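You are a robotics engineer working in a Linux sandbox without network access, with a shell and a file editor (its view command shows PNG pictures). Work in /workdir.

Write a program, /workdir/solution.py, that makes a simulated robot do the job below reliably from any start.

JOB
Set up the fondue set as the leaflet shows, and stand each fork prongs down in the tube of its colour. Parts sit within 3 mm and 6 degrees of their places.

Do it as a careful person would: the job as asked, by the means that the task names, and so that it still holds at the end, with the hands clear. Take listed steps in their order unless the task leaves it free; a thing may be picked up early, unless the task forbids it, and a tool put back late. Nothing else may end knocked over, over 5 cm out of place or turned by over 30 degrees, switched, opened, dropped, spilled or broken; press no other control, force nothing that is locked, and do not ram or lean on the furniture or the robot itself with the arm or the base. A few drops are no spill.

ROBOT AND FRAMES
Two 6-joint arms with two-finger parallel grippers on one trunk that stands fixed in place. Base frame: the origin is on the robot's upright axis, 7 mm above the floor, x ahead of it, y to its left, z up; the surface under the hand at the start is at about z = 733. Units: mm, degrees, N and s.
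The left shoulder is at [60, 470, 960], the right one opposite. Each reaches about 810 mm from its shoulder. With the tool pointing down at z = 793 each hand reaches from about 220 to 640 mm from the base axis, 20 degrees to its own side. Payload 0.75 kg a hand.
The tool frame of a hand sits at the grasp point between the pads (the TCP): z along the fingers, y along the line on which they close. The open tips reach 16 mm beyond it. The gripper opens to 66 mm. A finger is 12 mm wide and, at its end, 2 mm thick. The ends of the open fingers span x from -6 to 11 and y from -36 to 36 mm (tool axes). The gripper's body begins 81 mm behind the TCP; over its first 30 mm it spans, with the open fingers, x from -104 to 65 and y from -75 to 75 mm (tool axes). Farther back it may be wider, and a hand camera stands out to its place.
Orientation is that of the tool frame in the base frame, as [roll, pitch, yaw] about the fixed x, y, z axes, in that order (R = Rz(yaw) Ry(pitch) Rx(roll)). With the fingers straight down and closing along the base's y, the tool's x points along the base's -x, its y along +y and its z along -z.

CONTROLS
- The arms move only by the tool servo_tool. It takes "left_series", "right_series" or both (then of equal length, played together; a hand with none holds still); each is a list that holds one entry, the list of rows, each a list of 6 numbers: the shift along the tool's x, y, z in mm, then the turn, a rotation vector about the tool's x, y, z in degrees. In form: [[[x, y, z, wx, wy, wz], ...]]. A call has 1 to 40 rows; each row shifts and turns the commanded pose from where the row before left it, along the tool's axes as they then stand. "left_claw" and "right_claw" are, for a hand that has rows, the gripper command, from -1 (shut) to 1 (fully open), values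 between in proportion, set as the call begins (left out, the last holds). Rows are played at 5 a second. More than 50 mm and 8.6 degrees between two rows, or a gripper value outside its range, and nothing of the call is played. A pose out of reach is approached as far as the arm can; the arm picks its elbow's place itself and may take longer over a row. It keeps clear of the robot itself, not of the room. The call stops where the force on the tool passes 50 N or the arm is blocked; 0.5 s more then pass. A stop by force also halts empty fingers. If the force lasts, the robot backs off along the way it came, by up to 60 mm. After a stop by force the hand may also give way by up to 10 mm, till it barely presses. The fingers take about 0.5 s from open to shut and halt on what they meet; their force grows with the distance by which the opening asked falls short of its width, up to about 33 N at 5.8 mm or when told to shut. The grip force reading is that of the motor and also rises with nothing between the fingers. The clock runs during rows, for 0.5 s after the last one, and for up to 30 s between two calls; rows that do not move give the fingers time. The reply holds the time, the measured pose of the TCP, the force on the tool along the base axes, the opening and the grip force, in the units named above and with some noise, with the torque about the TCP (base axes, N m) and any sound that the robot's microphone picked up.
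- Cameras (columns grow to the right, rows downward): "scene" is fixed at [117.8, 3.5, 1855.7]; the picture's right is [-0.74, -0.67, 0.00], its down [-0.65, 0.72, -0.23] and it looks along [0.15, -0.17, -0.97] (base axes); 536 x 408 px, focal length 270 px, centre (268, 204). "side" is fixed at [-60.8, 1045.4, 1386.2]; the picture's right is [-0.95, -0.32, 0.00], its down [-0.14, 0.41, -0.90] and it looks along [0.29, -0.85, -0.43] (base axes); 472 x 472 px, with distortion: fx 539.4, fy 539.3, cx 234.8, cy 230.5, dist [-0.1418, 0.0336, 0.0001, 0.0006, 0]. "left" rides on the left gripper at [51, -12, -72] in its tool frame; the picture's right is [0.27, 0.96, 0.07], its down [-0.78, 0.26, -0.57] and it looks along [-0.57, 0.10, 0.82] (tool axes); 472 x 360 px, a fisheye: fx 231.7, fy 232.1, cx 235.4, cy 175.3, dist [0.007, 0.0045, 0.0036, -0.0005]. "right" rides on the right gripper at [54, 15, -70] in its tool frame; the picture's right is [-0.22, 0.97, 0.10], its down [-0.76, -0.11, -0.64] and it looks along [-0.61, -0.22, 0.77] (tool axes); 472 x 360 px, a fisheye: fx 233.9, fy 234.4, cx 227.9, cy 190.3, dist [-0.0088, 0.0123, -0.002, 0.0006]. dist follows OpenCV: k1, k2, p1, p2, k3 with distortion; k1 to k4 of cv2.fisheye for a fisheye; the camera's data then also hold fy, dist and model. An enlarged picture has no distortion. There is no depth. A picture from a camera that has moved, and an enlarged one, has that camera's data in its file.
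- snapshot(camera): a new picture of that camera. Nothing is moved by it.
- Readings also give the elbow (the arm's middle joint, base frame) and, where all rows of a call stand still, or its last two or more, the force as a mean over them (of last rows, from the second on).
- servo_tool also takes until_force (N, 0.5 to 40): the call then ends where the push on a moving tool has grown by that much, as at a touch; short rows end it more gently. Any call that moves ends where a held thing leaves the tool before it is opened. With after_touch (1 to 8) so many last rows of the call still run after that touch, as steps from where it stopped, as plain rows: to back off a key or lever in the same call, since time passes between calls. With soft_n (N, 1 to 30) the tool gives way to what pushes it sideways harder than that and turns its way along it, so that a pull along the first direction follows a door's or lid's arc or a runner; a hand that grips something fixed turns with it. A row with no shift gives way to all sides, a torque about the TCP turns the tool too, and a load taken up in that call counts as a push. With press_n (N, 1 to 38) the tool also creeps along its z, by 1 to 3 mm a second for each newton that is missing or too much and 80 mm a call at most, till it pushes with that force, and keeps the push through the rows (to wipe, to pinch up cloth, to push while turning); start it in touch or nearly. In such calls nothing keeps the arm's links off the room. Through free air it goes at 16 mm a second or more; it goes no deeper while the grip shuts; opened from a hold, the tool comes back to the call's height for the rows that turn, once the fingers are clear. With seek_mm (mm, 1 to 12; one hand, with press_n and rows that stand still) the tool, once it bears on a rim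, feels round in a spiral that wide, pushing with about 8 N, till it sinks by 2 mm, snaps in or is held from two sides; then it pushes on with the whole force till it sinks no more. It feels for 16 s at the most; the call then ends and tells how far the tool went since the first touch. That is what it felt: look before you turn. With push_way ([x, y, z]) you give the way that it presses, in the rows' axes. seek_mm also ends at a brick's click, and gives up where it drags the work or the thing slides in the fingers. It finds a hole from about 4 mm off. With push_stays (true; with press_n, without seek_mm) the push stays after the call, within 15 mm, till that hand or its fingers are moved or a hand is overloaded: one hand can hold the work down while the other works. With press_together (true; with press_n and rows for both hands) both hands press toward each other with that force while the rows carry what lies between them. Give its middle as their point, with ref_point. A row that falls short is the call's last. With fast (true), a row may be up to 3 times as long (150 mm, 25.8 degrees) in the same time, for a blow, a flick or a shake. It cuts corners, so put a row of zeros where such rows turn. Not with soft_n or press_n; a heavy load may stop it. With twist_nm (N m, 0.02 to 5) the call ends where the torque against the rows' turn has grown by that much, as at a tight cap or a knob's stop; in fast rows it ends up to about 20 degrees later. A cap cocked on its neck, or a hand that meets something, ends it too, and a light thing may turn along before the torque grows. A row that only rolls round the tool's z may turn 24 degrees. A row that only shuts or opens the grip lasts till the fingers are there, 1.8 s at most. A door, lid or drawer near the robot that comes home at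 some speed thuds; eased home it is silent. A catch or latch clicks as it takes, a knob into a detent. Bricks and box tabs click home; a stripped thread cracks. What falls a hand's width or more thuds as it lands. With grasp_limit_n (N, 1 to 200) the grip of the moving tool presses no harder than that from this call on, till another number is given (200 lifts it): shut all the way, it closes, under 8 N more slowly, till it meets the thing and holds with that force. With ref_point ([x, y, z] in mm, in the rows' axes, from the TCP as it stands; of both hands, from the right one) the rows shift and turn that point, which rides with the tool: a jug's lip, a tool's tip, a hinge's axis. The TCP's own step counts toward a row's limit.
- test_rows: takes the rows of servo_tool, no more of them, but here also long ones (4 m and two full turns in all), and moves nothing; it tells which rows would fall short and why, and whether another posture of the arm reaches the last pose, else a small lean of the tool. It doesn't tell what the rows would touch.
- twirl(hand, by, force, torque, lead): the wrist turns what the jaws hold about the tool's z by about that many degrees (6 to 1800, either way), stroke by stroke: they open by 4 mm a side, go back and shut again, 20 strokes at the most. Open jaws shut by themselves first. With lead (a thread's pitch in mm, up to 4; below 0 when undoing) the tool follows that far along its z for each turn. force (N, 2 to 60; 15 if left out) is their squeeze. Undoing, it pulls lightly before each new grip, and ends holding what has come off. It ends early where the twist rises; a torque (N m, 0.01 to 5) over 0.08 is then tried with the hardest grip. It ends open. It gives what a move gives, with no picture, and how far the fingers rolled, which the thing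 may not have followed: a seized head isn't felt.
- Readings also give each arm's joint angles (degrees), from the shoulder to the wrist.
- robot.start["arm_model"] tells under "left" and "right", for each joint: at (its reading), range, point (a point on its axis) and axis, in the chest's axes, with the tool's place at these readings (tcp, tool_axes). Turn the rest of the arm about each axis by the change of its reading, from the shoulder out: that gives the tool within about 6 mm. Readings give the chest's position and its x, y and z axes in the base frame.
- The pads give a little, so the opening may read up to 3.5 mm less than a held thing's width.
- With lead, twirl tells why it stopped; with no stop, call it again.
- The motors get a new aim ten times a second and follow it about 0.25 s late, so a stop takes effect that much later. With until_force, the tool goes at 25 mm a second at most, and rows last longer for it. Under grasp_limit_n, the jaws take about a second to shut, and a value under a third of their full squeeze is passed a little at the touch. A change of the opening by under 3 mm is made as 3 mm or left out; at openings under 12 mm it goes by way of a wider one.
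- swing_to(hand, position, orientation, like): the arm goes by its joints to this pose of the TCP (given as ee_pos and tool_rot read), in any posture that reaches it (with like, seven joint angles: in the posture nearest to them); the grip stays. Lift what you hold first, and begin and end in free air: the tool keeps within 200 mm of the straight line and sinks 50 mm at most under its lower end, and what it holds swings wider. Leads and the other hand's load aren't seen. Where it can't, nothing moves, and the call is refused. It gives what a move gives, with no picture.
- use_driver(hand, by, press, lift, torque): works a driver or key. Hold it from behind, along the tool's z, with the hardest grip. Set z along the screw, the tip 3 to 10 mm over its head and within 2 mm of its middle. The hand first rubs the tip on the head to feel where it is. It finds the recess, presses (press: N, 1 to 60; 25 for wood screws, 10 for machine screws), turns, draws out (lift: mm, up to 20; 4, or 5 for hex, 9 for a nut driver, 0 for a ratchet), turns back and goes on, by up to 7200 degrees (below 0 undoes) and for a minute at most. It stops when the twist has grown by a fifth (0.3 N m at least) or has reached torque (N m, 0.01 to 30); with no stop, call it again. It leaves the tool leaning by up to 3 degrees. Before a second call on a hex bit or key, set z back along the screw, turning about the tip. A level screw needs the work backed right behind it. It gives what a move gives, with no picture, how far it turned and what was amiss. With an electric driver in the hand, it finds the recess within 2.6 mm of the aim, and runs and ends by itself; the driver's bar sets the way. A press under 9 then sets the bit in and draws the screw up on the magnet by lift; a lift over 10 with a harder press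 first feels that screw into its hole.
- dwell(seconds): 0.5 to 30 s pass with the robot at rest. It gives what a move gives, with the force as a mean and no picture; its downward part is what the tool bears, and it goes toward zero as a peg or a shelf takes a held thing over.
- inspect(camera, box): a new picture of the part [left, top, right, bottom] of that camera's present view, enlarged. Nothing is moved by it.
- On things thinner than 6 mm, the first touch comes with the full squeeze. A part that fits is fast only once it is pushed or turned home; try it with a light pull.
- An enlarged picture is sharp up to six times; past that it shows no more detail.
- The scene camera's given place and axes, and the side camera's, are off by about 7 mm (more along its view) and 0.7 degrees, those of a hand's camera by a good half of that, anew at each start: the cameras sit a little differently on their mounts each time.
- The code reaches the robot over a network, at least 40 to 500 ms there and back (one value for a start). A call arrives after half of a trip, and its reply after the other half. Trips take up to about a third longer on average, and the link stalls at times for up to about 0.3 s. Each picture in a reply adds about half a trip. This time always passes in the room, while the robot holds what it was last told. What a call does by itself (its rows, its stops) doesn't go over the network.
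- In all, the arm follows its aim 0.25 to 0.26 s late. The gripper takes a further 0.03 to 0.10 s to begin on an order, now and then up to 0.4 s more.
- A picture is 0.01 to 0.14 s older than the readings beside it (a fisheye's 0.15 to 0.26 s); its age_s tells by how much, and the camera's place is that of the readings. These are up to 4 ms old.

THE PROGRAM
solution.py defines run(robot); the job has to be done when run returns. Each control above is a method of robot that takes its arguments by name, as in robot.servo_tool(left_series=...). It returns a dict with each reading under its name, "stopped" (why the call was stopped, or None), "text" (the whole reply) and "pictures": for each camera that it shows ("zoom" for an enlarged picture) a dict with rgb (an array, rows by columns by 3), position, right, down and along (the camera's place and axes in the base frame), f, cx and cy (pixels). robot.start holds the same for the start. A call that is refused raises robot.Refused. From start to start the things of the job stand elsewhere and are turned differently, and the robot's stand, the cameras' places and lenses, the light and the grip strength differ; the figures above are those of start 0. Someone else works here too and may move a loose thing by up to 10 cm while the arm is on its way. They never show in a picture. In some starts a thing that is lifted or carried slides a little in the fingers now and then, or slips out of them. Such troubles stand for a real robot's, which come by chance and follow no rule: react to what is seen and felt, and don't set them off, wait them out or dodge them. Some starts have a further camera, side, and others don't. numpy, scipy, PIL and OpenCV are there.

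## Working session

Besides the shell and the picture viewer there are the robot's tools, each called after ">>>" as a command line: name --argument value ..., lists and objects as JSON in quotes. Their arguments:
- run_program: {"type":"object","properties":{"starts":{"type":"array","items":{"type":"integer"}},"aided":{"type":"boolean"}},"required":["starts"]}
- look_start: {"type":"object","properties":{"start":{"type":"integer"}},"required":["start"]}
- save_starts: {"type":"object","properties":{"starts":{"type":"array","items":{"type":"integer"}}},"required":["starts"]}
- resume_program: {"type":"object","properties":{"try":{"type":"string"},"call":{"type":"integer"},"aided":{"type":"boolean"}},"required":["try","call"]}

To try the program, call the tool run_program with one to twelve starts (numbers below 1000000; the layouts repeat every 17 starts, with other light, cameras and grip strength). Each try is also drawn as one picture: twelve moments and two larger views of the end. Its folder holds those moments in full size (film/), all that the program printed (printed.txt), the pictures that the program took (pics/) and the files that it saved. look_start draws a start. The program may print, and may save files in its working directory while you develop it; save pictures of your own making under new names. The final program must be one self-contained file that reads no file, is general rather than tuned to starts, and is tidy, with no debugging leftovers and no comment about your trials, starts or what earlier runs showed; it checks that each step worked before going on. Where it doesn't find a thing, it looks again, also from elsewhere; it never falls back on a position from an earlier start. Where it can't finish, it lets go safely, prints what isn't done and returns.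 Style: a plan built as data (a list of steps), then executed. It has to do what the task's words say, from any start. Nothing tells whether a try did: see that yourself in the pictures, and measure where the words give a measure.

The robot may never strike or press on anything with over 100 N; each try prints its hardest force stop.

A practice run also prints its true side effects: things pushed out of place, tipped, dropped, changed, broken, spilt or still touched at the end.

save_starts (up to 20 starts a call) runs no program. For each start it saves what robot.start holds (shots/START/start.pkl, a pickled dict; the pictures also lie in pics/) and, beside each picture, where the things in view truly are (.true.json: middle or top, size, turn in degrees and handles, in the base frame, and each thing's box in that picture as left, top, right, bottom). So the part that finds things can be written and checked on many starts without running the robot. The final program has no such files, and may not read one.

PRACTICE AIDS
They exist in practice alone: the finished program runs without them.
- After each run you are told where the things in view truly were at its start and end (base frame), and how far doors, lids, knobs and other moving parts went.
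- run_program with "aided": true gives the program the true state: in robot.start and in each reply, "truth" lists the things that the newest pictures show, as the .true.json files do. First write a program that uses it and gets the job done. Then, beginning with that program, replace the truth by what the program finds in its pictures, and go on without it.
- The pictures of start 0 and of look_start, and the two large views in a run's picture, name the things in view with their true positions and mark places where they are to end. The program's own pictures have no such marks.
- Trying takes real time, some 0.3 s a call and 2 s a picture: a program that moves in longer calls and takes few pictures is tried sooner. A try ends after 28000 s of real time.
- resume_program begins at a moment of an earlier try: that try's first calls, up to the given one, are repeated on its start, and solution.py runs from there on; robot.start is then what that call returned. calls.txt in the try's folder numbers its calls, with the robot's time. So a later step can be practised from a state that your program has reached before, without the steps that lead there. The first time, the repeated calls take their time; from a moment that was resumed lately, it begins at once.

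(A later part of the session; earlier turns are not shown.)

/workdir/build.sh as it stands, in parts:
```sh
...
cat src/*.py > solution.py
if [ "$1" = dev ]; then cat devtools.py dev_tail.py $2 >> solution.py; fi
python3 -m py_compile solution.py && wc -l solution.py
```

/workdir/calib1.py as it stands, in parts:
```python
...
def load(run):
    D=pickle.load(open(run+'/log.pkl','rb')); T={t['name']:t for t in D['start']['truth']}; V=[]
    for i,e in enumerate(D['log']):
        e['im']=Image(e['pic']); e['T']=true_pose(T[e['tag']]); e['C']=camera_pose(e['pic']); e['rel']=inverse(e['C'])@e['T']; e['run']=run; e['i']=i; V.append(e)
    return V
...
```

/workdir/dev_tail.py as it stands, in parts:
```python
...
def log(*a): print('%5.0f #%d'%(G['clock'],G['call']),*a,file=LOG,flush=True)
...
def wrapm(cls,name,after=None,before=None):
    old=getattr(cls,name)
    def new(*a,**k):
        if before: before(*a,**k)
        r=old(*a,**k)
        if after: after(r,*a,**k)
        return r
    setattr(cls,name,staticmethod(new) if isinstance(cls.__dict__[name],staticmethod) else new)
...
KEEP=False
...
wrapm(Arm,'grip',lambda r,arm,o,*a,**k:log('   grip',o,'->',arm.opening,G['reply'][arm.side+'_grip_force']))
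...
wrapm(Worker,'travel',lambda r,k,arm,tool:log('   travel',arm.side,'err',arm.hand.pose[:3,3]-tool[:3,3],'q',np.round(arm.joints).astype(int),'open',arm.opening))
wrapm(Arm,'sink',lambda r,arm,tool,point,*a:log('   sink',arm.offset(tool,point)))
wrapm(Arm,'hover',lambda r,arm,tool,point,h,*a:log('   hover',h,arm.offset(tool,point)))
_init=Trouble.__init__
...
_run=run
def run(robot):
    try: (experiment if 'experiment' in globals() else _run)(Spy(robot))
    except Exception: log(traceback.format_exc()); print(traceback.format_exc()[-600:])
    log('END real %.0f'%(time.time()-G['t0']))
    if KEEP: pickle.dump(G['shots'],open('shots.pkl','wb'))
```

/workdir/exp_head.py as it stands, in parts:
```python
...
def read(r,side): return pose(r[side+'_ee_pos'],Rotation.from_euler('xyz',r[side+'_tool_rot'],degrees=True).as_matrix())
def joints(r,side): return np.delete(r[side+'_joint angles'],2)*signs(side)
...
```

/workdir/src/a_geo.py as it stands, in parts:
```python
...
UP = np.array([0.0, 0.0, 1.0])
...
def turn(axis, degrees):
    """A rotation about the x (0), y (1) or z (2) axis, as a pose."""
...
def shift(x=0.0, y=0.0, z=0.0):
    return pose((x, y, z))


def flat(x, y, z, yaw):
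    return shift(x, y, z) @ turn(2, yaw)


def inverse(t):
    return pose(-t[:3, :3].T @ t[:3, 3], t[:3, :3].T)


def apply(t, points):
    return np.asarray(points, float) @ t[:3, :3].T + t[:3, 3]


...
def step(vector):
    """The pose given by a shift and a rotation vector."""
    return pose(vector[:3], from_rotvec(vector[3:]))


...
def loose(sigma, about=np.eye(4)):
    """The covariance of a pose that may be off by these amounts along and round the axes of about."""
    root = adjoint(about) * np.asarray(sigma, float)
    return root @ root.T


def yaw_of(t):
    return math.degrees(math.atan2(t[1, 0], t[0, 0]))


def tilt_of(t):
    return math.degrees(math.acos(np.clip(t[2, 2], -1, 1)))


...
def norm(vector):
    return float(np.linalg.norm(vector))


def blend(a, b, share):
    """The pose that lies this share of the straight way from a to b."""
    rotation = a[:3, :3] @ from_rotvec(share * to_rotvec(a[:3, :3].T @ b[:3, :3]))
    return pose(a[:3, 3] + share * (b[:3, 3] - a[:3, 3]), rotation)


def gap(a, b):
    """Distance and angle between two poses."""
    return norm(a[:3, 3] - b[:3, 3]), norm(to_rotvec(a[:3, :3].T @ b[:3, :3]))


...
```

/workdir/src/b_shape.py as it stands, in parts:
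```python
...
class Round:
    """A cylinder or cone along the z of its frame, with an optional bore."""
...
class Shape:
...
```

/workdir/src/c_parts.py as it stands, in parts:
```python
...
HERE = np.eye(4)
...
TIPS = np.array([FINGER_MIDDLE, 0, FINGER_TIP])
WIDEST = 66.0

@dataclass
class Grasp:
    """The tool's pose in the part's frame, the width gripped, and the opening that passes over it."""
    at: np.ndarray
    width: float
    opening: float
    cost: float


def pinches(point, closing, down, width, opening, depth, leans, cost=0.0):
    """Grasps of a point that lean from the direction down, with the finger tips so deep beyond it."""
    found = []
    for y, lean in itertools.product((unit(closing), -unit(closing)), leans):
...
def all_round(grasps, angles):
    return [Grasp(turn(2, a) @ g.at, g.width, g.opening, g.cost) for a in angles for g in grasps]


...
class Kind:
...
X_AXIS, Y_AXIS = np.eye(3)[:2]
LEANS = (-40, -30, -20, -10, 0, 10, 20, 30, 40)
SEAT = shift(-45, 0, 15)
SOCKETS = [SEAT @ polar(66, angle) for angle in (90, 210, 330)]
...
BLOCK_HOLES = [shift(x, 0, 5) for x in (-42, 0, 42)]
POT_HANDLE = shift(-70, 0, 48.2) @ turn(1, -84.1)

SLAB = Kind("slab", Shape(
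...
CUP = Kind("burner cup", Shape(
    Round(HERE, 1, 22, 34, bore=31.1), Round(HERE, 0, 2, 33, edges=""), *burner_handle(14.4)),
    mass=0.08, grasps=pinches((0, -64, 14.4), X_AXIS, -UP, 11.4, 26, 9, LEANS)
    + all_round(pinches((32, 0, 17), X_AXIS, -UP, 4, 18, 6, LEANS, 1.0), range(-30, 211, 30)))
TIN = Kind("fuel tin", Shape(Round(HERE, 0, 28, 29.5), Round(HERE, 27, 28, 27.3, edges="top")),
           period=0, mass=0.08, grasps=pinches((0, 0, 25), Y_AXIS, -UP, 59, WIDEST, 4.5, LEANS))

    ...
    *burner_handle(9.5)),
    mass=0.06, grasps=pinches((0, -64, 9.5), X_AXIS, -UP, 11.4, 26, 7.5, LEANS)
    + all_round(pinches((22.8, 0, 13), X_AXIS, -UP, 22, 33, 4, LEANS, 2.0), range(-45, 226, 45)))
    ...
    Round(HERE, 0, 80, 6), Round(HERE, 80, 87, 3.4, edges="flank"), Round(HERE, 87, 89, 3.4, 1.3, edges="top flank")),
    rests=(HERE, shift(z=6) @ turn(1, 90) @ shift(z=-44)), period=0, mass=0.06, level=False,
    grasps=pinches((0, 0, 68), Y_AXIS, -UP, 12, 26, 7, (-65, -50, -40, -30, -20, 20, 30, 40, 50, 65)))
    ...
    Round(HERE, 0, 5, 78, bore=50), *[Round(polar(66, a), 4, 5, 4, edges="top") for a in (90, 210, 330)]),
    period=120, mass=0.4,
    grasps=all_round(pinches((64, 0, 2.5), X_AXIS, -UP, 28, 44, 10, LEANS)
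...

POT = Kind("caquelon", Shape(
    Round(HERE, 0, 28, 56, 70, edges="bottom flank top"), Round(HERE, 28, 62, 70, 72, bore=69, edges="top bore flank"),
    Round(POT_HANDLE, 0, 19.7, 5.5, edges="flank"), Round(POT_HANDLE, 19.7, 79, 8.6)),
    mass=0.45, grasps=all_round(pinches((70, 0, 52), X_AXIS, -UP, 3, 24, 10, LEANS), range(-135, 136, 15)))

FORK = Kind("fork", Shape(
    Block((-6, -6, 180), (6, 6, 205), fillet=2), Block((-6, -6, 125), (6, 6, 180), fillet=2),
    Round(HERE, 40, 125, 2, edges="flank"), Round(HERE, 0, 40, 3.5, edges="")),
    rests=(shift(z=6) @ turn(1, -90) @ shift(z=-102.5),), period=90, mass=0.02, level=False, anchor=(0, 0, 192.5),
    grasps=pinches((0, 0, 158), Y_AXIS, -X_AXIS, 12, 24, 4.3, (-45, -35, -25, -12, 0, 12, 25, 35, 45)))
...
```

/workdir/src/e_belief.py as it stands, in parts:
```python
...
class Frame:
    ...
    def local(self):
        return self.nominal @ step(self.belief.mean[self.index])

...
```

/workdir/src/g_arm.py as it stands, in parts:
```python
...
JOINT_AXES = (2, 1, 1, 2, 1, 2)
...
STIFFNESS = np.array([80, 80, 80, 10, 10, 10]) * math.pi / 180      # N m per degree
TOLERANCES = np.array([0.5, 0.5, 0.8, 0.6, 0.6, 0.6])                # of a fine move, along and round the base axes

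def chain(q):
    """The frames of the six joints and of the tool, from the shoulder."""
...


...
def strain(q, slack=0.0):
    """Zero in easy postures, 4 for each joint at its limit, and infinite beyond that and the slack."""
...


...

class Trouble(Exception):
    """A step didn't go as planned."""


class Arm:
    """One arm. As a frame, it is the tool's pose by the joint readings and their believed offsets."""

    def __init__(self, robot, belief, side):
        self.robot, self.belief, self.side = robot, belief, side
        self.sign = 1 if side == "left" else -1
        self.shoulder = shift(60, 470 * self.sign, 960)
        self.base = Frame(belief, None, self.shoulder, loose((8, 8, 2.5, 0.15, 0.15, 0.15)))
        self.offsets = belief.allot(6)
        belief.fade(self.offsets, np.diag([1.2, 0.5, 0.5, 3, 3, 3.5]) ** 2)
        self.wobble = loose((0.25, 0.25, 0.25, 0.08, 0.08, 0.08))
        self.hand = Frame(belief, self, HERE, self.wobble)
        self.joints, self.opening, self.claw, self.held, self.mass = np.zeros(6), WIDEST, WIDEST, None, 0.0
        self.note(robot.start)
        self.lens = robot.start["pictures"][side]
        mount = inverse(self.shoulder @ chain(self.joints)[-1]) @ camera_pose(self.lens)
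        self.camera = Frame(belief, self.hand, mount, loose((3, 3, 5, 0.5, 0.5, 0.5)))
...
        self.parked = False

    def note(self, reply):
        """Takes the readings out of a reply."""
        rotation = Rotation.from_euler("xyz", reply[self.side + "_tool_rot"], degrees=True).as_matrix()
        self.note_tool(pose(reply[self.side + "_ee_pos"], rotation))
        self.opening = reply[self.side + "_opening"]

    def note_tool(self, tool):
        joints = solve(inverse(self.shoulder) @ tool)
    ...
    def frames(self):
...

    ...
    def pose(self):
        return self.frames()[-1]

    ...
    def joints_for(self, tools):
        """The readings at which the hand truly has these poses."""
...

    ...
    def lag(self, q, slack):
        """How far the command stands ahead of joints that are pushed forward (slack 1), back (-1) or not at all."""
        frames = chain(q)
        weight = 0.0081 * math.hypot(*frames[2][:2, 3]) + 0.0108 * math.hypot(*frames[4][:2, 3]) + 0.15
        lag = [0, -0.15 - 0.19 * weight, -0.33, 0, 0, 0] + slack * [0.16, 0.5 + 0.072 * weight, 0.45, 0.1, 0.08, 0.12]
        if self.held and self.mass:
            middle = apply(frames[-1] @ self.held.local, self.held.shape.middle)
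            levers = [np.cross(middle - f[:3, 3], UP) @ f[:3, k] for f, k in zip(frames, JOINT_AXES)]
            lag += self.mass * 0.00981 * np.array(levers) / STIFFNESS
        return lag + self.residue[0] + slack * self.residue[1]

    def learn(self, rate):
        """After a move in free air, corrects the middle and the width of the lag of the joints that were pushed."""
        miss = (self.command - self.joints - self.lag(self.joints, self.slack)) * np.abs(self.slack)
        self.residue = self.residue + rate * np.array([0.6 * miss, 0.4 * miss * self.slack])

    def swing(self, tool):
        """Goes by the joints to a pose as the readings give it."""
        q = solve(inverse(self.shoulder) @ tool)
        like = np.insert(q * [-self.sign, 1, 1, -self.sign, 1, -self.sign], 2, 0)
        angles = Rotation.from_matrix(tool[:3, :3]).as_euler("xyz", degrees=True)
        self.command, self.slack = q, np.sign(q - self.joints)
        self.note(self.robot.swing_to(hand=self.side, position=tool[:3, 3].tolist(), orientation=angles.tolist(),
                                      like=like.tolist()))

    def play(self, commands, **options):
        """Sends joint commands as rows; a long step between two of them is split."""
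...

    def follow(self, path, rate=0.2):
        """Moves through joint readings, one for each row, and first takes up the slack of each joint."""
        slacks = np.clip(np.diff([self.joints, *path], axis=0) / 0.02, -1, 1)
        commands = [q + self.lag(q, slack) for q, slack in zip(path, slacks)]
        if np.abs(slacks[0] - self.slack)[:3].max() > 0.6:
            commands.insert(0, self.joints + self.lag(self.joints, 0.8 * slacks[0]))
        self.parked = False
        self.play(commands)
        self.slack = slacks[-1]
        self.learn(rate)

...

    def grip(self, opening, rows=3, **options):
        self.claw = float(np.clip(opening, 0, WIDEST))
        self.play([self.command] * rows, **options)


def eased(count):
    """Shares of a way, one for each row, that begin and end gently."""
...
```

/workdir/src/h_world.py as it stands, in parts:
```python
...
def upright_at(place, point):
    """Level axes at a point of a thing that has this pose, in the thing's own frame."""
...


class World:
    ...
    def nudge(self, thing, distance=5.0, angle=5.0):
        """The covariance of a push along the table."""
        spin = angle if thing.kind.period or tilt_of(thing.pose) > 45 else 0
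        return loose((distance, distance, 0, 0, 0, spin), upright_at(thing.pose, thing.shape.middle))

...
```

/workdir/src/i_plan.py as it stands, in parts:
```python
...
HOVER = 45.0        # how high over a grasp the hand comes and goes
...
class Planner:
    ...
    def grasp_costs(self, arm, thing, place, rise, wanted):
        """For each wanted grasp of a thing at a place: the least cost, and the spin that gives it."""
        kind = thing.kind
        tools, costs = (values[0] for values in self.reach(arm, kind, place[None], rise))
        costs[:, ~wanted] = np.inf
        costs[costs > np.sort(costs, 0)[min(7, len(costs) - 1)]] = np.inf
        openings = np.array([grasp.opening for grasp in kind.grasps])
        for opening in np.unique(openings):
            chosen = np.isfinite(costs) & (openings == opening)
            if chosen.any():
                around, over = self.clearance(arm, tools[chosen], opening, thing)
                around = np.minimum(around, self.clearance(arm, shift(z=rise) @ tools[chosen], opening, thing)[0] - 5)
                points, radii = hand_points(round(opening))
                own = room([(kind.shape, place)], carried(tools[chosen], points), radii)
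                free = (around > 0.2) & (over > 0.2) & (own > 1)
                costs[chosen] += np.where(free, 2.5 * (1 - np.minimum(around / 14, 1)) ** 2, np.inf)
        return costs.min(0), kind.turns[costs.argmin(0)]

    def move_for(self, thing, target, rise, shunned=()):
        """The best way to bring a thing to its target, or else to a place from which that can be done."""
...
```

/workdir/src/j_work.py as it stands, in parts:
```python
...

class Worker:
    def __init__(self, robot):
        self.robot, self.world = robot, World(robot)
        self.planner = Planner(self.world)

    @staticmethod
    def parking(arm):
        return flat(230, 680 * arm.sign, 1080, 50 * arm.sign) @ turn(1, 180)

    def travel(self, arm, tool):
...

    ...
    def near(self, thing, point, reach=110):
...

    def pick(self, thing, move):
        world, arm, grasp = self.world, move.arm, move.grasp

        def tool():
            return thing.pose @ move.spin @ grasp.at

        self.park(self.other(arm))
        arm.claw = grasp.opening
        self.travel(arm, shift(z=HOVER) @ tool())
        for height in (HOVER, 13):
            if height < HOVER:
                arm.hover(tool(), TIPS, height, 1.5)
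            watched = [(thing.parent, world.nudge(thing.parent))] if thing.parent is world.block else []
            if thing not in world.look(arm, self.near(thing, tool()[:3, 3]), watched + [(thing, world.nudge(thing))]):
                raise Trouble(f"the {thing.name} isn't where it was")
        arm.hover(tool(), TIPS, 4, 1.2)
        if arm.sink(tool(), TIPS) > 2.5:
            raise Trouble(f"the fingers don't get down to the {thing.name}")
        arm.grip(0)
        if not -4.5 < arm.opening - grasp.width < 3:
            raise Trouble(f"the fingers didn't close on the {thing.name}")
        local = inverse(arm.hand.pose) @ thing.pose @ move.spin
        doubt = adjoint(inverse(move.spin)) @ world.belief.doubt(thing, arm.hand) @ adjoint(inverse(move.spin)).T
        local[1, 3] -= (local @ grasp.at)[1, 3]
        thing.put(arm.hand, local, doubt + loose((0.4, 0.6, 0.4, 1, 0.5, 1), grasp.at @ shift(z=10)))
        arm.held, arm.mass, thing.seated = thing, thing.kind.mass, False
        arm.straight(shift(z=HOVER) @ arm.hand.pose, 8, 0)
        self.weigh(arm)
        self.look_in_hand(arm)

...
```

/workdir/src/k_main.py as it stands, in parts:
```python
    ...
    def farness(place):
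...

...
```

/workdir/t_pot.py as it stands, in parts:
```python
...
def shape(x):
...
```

View /workdir/v/m.png

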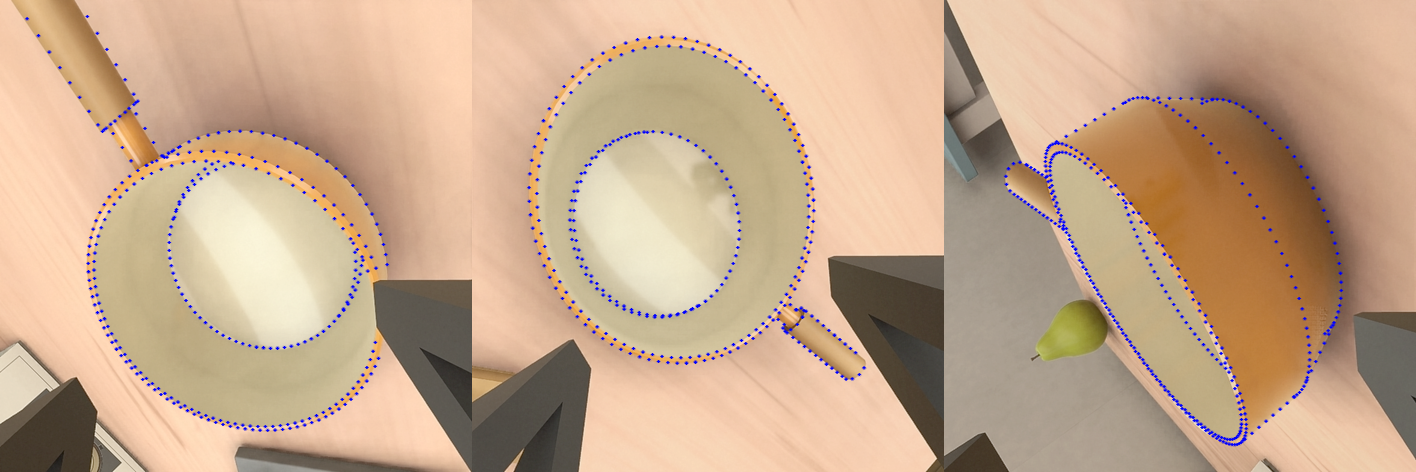

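```bash
cd /workdir && python3 - <<'EOF'
s=open('src/c_parts.py').read()
s=s.replace('''POT_HANDLE = shift(-70, 0, 48.2) @ turn(1, -84.1)
''','''FLOOR = shift(z=2)      # of the seat, the sockets and the tubes
POT_HANDLE = shift(-70, 0, 49.6) @ turn(1, -84.4)
POT_WALL = turn(1, 3.6)[:3, :3]
''')
a=s.index('POT = Kind('); b=s.index('FORK = Kind(')
s=s[:a]+'''POT = Kind("caquelon", Shape(
    Round(HERE, 0, 7.3, 57, 60.7, edges="bottom flank"), Round(HERE, 6, 7.3, 54.5, edges="top"),
    Round(HERE, 7.3, 29, 60.7, 71.8, bore=61.5, edges="flank top"),
    Round(HERE, 29, 63.6, 71.8, 74, bore=70.9, edges="top bore flank"),
    Round(POT_HANDLE, 3, 22.3, 5.9, edges="flank"), Round(POT_HANDLE, 22.3, 82.8, 8.9)),
    mass=0.12, grasps=all_round(pinches((71.9, 0, 54), POT_WALL @ X_AXIS, POT_WALL @ -UP, 3, 24, 10, LEANS),
                                range(-135, 136, 15)))

'''+s[b:]
s=s.replace("mass=0.08, grasps=pinches((0, -64, 14.4)","mass=0.03, grasps=pinches((0, -64, 14.4)").replace("period=0, mass=0.08","period=0, mass=0.03").replace("mass=0.06, grasps=pinches((0, -64, 9.5)","mass=0.02, grasps=pinches((0, -64, 9.5)").replace("period=0, mass=0.06","period=0, mass=0.02").replace("period=120, mass=0.4","period=120, mass=0.11").replace("period=90, mass=0.02","period=90, mass=0.01")
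s=s.replace("Round(HERE, 0, 2, 33, edges=\"\")","Round(HERE, 0, 4, 33, edges=\"\")")
open('src/c_parts.py','w').write(s)

s=open('src/g_arm.py').read()
a=s.index('class Trouble(Exception):'); b=s.index('class Arm:')
s=s[:a]+'''class Trouble(Exception):
    """A step didn't go as planned."""


class Friction:
    """For each joint, a filter of the middle and the half width of its lag, beyond what the model gives."""

    def __init__(self):
        self.mean, self.covariance = np.zeros((6, 2)), np.tile(np.diag([0.15, 0.1]) ** 2, (6, 1, 1))

    def loosen(self, middle, width):
        self.covariance[:, 0, 0] += np.square(middle)
        self.covariance[:, 1, 1] += np.square(width)

    def lag(self, slack):
        return self.mean[:, 0] + slack * self.mean[:, 1]

    def spill(self, slack):
        return self.covariance[:, 0] + slack[:, None] * self.covariance[:, 1]

    def variance(self, slack):
        return (self.spill(slack) * np.c_[np.ones(6), slack]).sum(1)

    def learn(self, slack, miss, noise):
        spill = self.spill(slack)
        gain = spill * ((np.abs(slack) > 0.9) / (self.variance(slack) + noise ** 2))[:, None]
        self.mean += gain * miss[:, None]
        self.covariance -= gain[:, :, None] * spill[:, None]


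'''+s[b:]
s=s.replace("self.command, self.slack, self.residue = self.joints.copy(), np.zeros(6), np.zeros((2, 6))","self.command, self.slack, self.friction = self.joints.copy(), np.zeros(6), Friction()")
s=s.replace("return lag + self.residue[0] + slack * self.residue[1]","return lag + self.friction.lag(slack)")
a=s.index('    def learn(self, rate):'); b=s.index('    def swing(self, tool):')
s=s[:a]+'''    def load(self, mass):
        """Tells the arm what it bears from now on."""
        before, self.mass = self.lag(self.joints, self.slack), mass
        change = self.lag(self.joints, self.slack) - before
        self.friction.loosen(0.4 * change, 0.1 * change)

'''+s[b:]
a=s.index('    def follow(self, path'); b=s.index('    def grip(self')
s=s[:a]+'''    def follow(self, path, free=True):
        """Moves through joint readings, one for each row; in free air, this teaches the joints' friction."""
        slacks = np.clip(np.diff([self.joints, *path], axis=0) / 0.02, -1, 1)
        commands = [q + self.lag(q, slack) for q, slack in zip(path, slacks)]
        if np.abs(slacks[0] - self.slack)[:3].max() > 0.6:
            commands.insert(0, self.joints + self.lag(self.joints, 0.8 * slacks[0]))
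        far = 1 - math.exp(-norm(path[-1] - self.joints) / 30)
        self.friction.loosen(0.04 + 0.1 * far, 0.01 + 0.03 * far)
        self.parked = False
        self.play(commands)
        self.slack = slacks[-1]
        if free:
            self.friction.learn(self.slack, self.command - self.joints - self.lag(self.joints, self.slack),
                                0.12 + 0.15 * far)

    def straight(self, tool, pace=12.0):
        """Moves the hand straight to a pose, by about so many millimetres a row."""
        start = self.hand.pose
        distance, angle = gap(start, tool)
        shares = eased(int(max(distance / pace, angle / 3)) + 1)
        path = self.joints_for(np.array([blend(start, tool, share) for share in shares]))
        if np.isinf(strain(path, 7)).any():
            raise Trouble(f"the {self.side} arm can't go straight there")
        self.follow(path)

    def creep(self, tool, point, free=True):
        """A short move that brings a point of the hand to its place. A large joint stays where it is
        if the wrist can make up for it, since it never stops just where it should."""
        wanted, spot = self.joints_for(tool) - self.joints, apply(self.hand.pose, point)
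        effects = np.transpose([np.r_[np.radians(np.cross(f[:3, k], spot - f[:3, 3])), f[:3, k]]
                                for f, k in zip(self.frames(), JOINT_AXES)]) / TOLERANCES[:, None]
        options = []
        for moving in itertools.product((False, True), repeat=3):
            used, change = np.array([*moving, True, True, True]), np.zeros(6)
            change[used] = np.linalg.lstsq(effects[:, used], effects @ wanted, rcond=None)[0]
            scatter = used * np.sqrt(self.friction.variance(np.sign(change)) + 0.08 ** 2)
            options.append((norm(effects @ (change - wanted)) ** 2 + norm(effects * scatter) ** 2, moving, change))
        change = min(options, key=lambda option: option[:2])[2]
        self.follow(self.joints + eased(int(gap(self.hand.pose, tool)[0] / 3) + 1)[:, None] * change, free)

    def offset(self, tool, point):
        """How far a point of the hand is from where it would be at this pose."""
        return apply(self.hand.pose, point) - apply(tool, point)

    def hover(self, tool, point, height, tolerance, rounds=8, free=True):
        """Comes to rest at a height over a pose, within the tolerance sideways."""
        for _ in range(rounds):
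            off = self.offset(tool, point)
            way = off[2] - height
            if norm(off[:2]) < tolerance and abs(way) < 1.5 and gap(self.hand.pose, tool)[1] < 0.6 + 0.6 * tolerance:
                break
            self.creep(shift(z=height + (way if abs(way) < 1.2 else 0.15 * way * (way > 10))) @ tool, point, free)

    def sink(self, tool, point, floor=0.0):
        """Goes down to a height over a pose, or until it bears lightly on something; returns the height."""
        height, stalls, stride = self.offset(tool, point)[2], 0, 4.5
        while height > floor + 0.9 and stalls < 2:
            aim = max(height - stride, floor) - 2.5 * stalls
            self.creep(shift(z=aim) @ tool, point, free=False)
            before, height = height, self.offset(tool, point)[2]
            if before - height < 0.3 * (before - aim):
                stalls += 1
            else:
                stalls, stride = 0, min(stride + 1.5, 10)
        return height

'''+s[b:]
s=s.replace("TOLERANCES = np.array([0.5, 0.5, 0.8, 0.6, 0.6, 0.6])","TOLERANCES = np.array([0.5, 0.5, 0.8, 0.45, 0.45, 0.45])")
open('src/g_arm.py','w').write(s)

s=open('src/h_world.py').read()
s=s.replace('''        spin = angle if thing.kind.period or tilt_of(thing.pose) > 45 else 0
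        return loose((distance, distance, 0, 0, 0, spin), upright_at(thing.pose, thing.shape.middle))''','''        lying = tilt_of(thing.pose) > 45
        return loose((distance, distance, 0, 0, 0, angle if thing.kind.period or lying else 0),
                     upright_at(thing.pose, thing.shape.middle * lying))''')
open('src/h_world.py','w').write(s)
s=open('src/i_plan.py').read()
s=s.replace("(over > 0.2) & (own > 1)","(over > -1) & (own > 1)")
open('src/i_plan.py','w').write(s)

s=open('src/j_work.py').read()
a=s.index('@dataclass'); b=s.index('class Worker:')
s=s[:a]+'''@dataclass
class Step:
    """One part and its place on the slab."""
    text: str
    parts: list             # any loose one of these serves
    place: np.ndarray
    depth: float            # how far the part sinks into, or over, what takes it
    guides: tuple = ()      # the earlier steps whose parts take this one
    part: Thing = None      # the part that is in the place


'''+s[b:]
a=s.index('        arm.held, arm.mass, thing.seated = thing')
s=s[:a]+'''        arm.held, thing.seated = thing, False
        arm.load(thing.kind.mass)
        arm.straight(shift(z=HOVER) @ arm.hand.pose, 8)
        self.look_in_hand(arm)

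    @staticmethod
    def slide(arm):
        """The covariance of a slide in the fingers."""
        return loose((3, 0.4, 3, 3, 5, 1.5), inverse(arm.held.local) @ shift(z=10))

    def look_in_hand(self, arm):
        thing = arm.held
        if thing not in self.world.look(arm, self.near(thing, arm.hand.pose[:3, 3]), [(thing, self.slide(arm))]):
            raise Trouble(f"the {thing.name} doesn't sit in the hand as it should")

    def put(self, arm, target, depth, onto=()):
        """Brings the held thing down to a place, given by a function as the belief improves, and lets go."""
        world, thing = self.world, arm.held

        def aim():
            return target() @ inverse(thing.local), thing.local[:3, 3]

        def look(height):
            points = self.near(thing, arm.hand.pose[:3, 3], 190)
            world.look(arm, np.vstack([points, points - (height - depth + 10) * UP]) if onto else points,
                       [(other, world.nudge(other, 2, 1)) for other in onto] + [(thing, self.slide(arm))])

        self.travel(arm, shift(z=depth + 25) @ aim()[0])
        look(depth + 25)
        for _ in range(5):
            if onto:
                arm.hover(*aim(), depth + 7, 1.5)
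                look(depth + 7)
            arm.hover(*aim(), depth + 2.5, 0.7 if onto else 2)
            if arm.sink(*aim(), 2) < 4:
                break
        else:
            raise Trouble(f"the {thing.name} doesn't go into its place")
        if onto:
            arm.hover(*aim(), 2, 0.8, 3, free=False)
        arm.load(0.0)
        arm.creep(shift(z=-1.5) @ aim()[0], aim()[1], free=False)
        self.let_go(arm, target(), onto[0] if onto else world.table)

    def let_go(self, arm, target, onto):
        """Opens the fingers and lifts the hand clear; the thing is taken to rest as the target does."""
        thing, off = arm.held, arm.held.pose @ inverse(target)
        place = shift(*(thing.pose - target)[:2, 3]) @ pose(target[:3, 3], (turn(2, yaw_of(off)) @ target)[:3, :3])
        arm.held = None
        arm.grip(min(arm.opening + 14, WIDEST))
        thing.put(onto, inverse(onto.pose) @ place, np.zeros((6, 6)))
        thing.loosen(self.world.nudge(thing, 1, 1.5) + loose((0, 0, 0.3, 0.3, 0.3, 0), upright_at(place, (0, 0, 0))))
        top = apply(place, thing.kind.points)[:, 2].max()
        arm.straight(shift(z=max(HOVER, top + 20 - apply(arm.hand.pose, TIPS)[2])) @ arm.hand.pose, 10)

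    def target_of(self, step):
        """The step's place, shifted with the parts that take it."""
        shifts = [(guide.part.local - guide.place)[:2, 3] for guide in step.guides]
        return self.world.slab.pose @ shift(*np.mean(shifts or [(0, 0)], 0)) @ step.place

    def install(self, step):
        world = self.world
        thing = next(part for part in step.parts if not part.seated)
        while True:
            move = self.planner.move_for(thing, self.target_of(step), step.depth + 25)
            self.pick(thing, move)
            if move.final:
                break
            self.put(move.arm, lambda: move.target, 0)
            world.look(move.arm, self.near(thing, move.arm.hand.pose[:3, 3]), [(thing, world.nudge(thing))])
        spin = min(thing.kind.turns, key=lambda spin: gap(self.target_of(step) @ spin, move.target)[1])
        self.put(move.arm, lambda: self.target_of(step) @ spin, step.depth,
                 [world.slab] + [guide.part for guide in step.guides])
        thing.seated, step.part = True, thing
        world.look(move.arm, self.near(thing, move.arm.hand.pose[:3, 3], 200),
                   [(world.slab, None), (thing, loose((3, 3, 3, 3, 3, 3 * bool(thing.kind.period))))])
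'''
open('src/j_work.py','w').write(s)

s=open('src/k_main.py').read()
a=s.index('    return [\n'); b=s.index('def run(robot):')
s=s[:a]+'''    seat = SEAT @ FLOOR
    cup = Step("set the burner cup in its seat", [world.cup], seat @ turn(2, -15), 6)
    tin = Step("put the fuel tin in the cup", [world.tin], seat @ shift(z=4), 18, (cup,))
    cover = Step("put the cover on the burner", [world.cover], seat @ flat(0, 0, 22, 15), 10, (cup, tin))
    legs = [Step("stand a leg in a socket", world.legs, socket @ FLOOR, 23) for socket in sorted(SOCKETS, key=farness)]
    ring = Step("set the iron ring on the legs", [world.ring], seat @ shift(z=80), 9, tuple(legs))
    pot = Step("set the caquelon on the ring", [world.pot], seat @ shift(z=85), 4, (ring,))
    forks = [Step(f"stand the {fork.name} in its tube", [fork], tubes[fork.colour] @ FLOOR, 70)
             for fork in sorted(world.forks, key=lambda fork: farness(tubes[fork.colour]))]
    return [cup, tin, cover, *legs, ring, pot, *forks]


'''+s[b:]
open('src/k_main.py','w').write(s)

s=open('dev_tail.py').read()
s=s.replace("wrapm(Worker,'weigh',lambda r,arm:log('   mass %.2f'%arm.mass))\n","""G['moves']=[]
def _fb(arm,path,free=True): G['mv']=dict(side=arm.side,q0=arm.joints.copy(),goal=path[-1],rows=len(path),free=free,s0=arm.slack.copy())
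def _fa(r,arm,path,free=True):
    fr=chain(arm.joints); lev=np.zeros(6)
    if arm.held and arm.mass: m=apply(fr[-1]@arm.held.local,arm.held.shape.middle); lev=np.array([np.cross(m-f[:3,3],UP)@f[:3,k] for f,k in zip(fr,JOINT_AXES)])
    G['moves'].append(dict(G['mv'],q=arm.joints.copy(),cmd=arm.command.copy(),slack=arm.slack.copy(),held=arm.held.kind.name if arm.held and arm.mass else '',lev=lev))
wrapm(Arm,'follow',_fa,_fb)
""")
s=s.replace("    if KEEP: pickle","    pickle.dump(G['moves'],open('moves.pkl','wb'))\n    if KEEP: pickle")
s=s.replace("lambda r,arm,tool,point,h,*a:log('   hover'","lambda r,arm,tool,point,h,*a,**k:log('   hover'")
s=s.replace("print(traceback.format_exc()[-600:])","print(traceback.format_exc()[-160:])")
open('dev_tail.py','w').write(s)
EOF
./build.sh dev x_keep.py
```

```text
1851 solution.py
```

>>> run_program --starts '[4,7,2]' --aided true

```text
start 4: the program ran to its end; ended at 628 s after 408 calls; force stops 0; side effects: none; picture: runs/018_start4/film.png
truly, at the start (base frame, mm): slate slab middle [515.0, -206.0, 775.0], turned -113.0 degrees; burner cup middle [333.0, -193.0, 742.0], turned 149.0 degrees; fuel paste tin middle [317.0, -329.0, 745.0], turned 64.0 degrees; burner cover middle [349.0, -19.0, 739.0], turned -15.0 degrees; stove leg middle [300.0, -448.0, 781.0], turned -49.0 degrees; stove leg middle [292.0, -489.0, 781.0], turned -78.0 degrees; stove leg middle [285.0, -531.0, 781.0], turned -134.0 degrees; iron ring middle [561.0, 109.0, 746.0], turned 67.0 degrees; small caquelon middle [488.0, -586.0, 765.0], turned 29.0 degrees; long fork middle [483.0, 188.0, 737.0], turned -111.0 degrees; long fork middle [442.0, 163.0, 737.0], turned -110.0 degrees; long fork middle [382.0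, 157.0, 737.0], turned -104.0 degrees; long fork middle [331.0, 144.0, 737.0], turned -100.0 degrees; leg block middle [292.0, -489.0, 744.0], turned -100.0 degrees; wooden rest middle [562.0, 105.0, 737.0], turned -124.0 degrees; leaflet middle [805.0, -291.0, 864.0], turned -102.0 degrees
truly, at the end (base frame, mm): slate slab middle [515.0, -206.0, 775.0], turned -113.0 degrees; burner cup middle [511.0, -148.0, 759.0], turned -129.0 degrees; fuel paste tin middle [532.0, -165.0, 766.0], turned 26.0 degrees; burner cover middle [505.0, -162.0, 778.0], turned -97.0 degrees; stove leg middle [479.0, -205.0, 793.0], turned -75.0 degrees; stove leg middle [523.0, -100.0, 793.0], turned 154.0 degrees; stove leg middle [593.0, -191.0, 793.0], turned 91.0 degrees; iron ring middle [532.0, -164.0, 831.0], turned 7.0 degrees; small caquelon middle [546.0, -130.0, 867.0], turned -113.0 degrees; long fork middle [396.0, -33.0, 745.0], turned 158.0 degrees; long fork middle [442.0, 163.0, 737.0], turned -110.0 degrees; long fork middle [382.0, 157.0, 737.0], turned -104.0 degrees; long fork middle [331.0, 144.0, 737.0], turned -100.0 degrees; wooden rest middle [562.0, 105.0, 737.0], turned -124.0 degrees; leg block middle [296.0, -490.0, 744.0], turned -101.0 degrees
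le(f"there is no way to grip the {thing.name} and to put it in its place")
<run_path>.Trouble: there is no way to grip the blue fork and to put it in its place

start 7: the program ran to its end; ended at 678 s after 446 calls; force stops 0; side effects: fondue pot is still touched; picture: runs/018_start7/film.png
truly, at the start (base frame, mm): slate slab middle [634.0, -161.0, 782.0], turned -107.0 degrees; burner cup middle [452.0, -151.0, 750.0], turned -100.0 degrees; fuel paste tin middle [441.0, -282.0, 753.0], turned -127.0 degrees; burner cover middle [443.0, -8.0, 746.0], turned 160.0 degrees; stove leg middle [404.0, -379.0, 788.0], turned -172.0 degrees; stove leg middle [421.0, -418.0, 788.0], turned -131.0 degrees; stove leg middle [438.0, -456.0, 788.0], turned -89.0 degrees; iron ring middle [656.0, 147.0, 753.0], turned 92.0 degrees; small caquelon middle [594.0, -505.0, 772.0], turned 93.0 degrees; long fork middle [456.0, 189.0, 745.0], turned -103.0 degrees; long fork middle [500.0, 160.0, 745.0], turned -94.0 degrees; long fork middle [534.0, 99.0, 745.0], turned -92.0 degrees; long fork middle [412.0, 184.0, 745.0], turned -91.0 degrees; leg block middle [421.0, -418.0, 751.0], turned -67.0 degrees
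truly, at the end (base frame, mm): slate slab middle [635.0, -160.0, 782.0], turned -107.0 degrees; burner cup middle [626.0, -103.0, 767.0], turned -125.0 degrees; fuel paste tin middle [648.0, -119.0, 774.0], turned -86.0 degrees; burner cover middle [621.0, -118.0, 785.0], turned -92.0 degrees; stove leg middle [600.0, -162.0, 800.0], turned -77.0 degrees; stove leg middle [634.0, -53.0, 800.0], turned 128.0 degrees; stove leg middle [712.0, -137.0, 800.0], turned 174.0 degrees; iron ring middle [648.0, -118.0, 838.0], turned 12.0 degrees; small caquelon middle [589.0, -503.0, 815.0], turned 89.0 degrees; long fork middle [456.0, 189.0, 745.0], turned -103.0 degrees; long fork middle [500.0, 160.0, 745.0], turned -94.0 degrees; long fork middle [534.0, 99.0, 745.0], turned -92.0 degrees; long fork middle [412.0, 184.0, 745.0], turned -91.0 degrees; leg block middle [422.0, -418.0, 751.0], turned -67.0 degrees; leaflet middle [902.0, -255.0, 871.0], turned -84.0 degrees
 look_in_hand
    raise Trouble(f"the {thing.name} doesn't sit in the hand as it should")
<run_path>.Trouble: the caquelon doesn't sit in the hand as it should

start 2: the program ran to its end; ended at 322 s after 208 calls; force stops 0; side effects: none; picture: runs/018_start2/film.png
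truly, at the start (base frame, mm): slate slab middle [560.0, -86.0, 777.0], turned -77.0 degrees; burner cup middle [345.0, -143.0, 744.0], turned -177.0 degrees; fuel paste tin middle [405.0, -233.0, 747.0], turned -73.0 degrees; burner cover middle [353.0, 48.0, 741.0], turned -29.0 degrees; stove leg middle [435.0, -406.0, 783.0], turned -150.0 degrees; stove leg middle [425.0, -447.0, 783.0], turned -45.0 degrees; stove leg middle [415.0, -487.0, 783.0], turned 27.0 degrees; iron ring middle [544.0, 170.0, 748.0], turned -54.0 degrees; small caquelon middle [642.0, -370.0, 767.0], turned -102.0 degrees; long fork middle [326.0, 221.0, 739.0], turned 84.0 degrees; long fork middle [281.0, 134.0, 739.0], turned 90.0 degrees; long fork middle [374.0, 223.0, 739.0], turned 96.0 degrees; long fork middle [441.0, 231.0, 739.0], turned 79.0 degrees; leg block middle [425.0, -447.0, 746.0], turned -104.0 degrees; wooden rest middle [541.0, 173.0, 739.0], turned -89.0 degrees
truly, at the end (base frame, mm): slate slab middle [560.0, -86.0, 777.0], turned -77.0 degrees; burner cup middle [524.0, -41.0, 761.0], turned -91.0 degrees; fuel paste tin middle [551.0, -41.0, 768.0], turned 16.0 degrees; burner cover middle [527.0, -53.0, 780.0], turned -62.0 degrees; stove leg middle [436.0, -405.0, 783.0], turned -150.0 degrees; stove leg middle [505.0, 6.0, 795.0], turned -78.0 degrees; stove leg middle [615.0, -27.0, 795.0], turned 24.0 degrees; iron ring middle [544.0, 170.0, 748.0], turned -54.0 degrees; small caquelon middle [642.0, -370.0, 767.0], turned -102.0 degrees; long fork middle [326.0, 221.0, 739.0], turned 84.0 degrees; long fork middle [281.0, 134.0, 739.0], turned 90.0 degrees; long fork middle [374.0, 223.0, 739.0], turned 96.0 degrees; long fork middle [441.0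, 231.0, 739.0], turned 79.0 degrees; wooden rest middle [541.0, 173.0, 739.0], turned -89.0 degrees
^^^^^^^
  File "solution.py", line 1648, in pick
    raise Trouble(f"the {thing.name} isn't where it was")
<run_path>.Trouble: the stove leg isn't where it was
```

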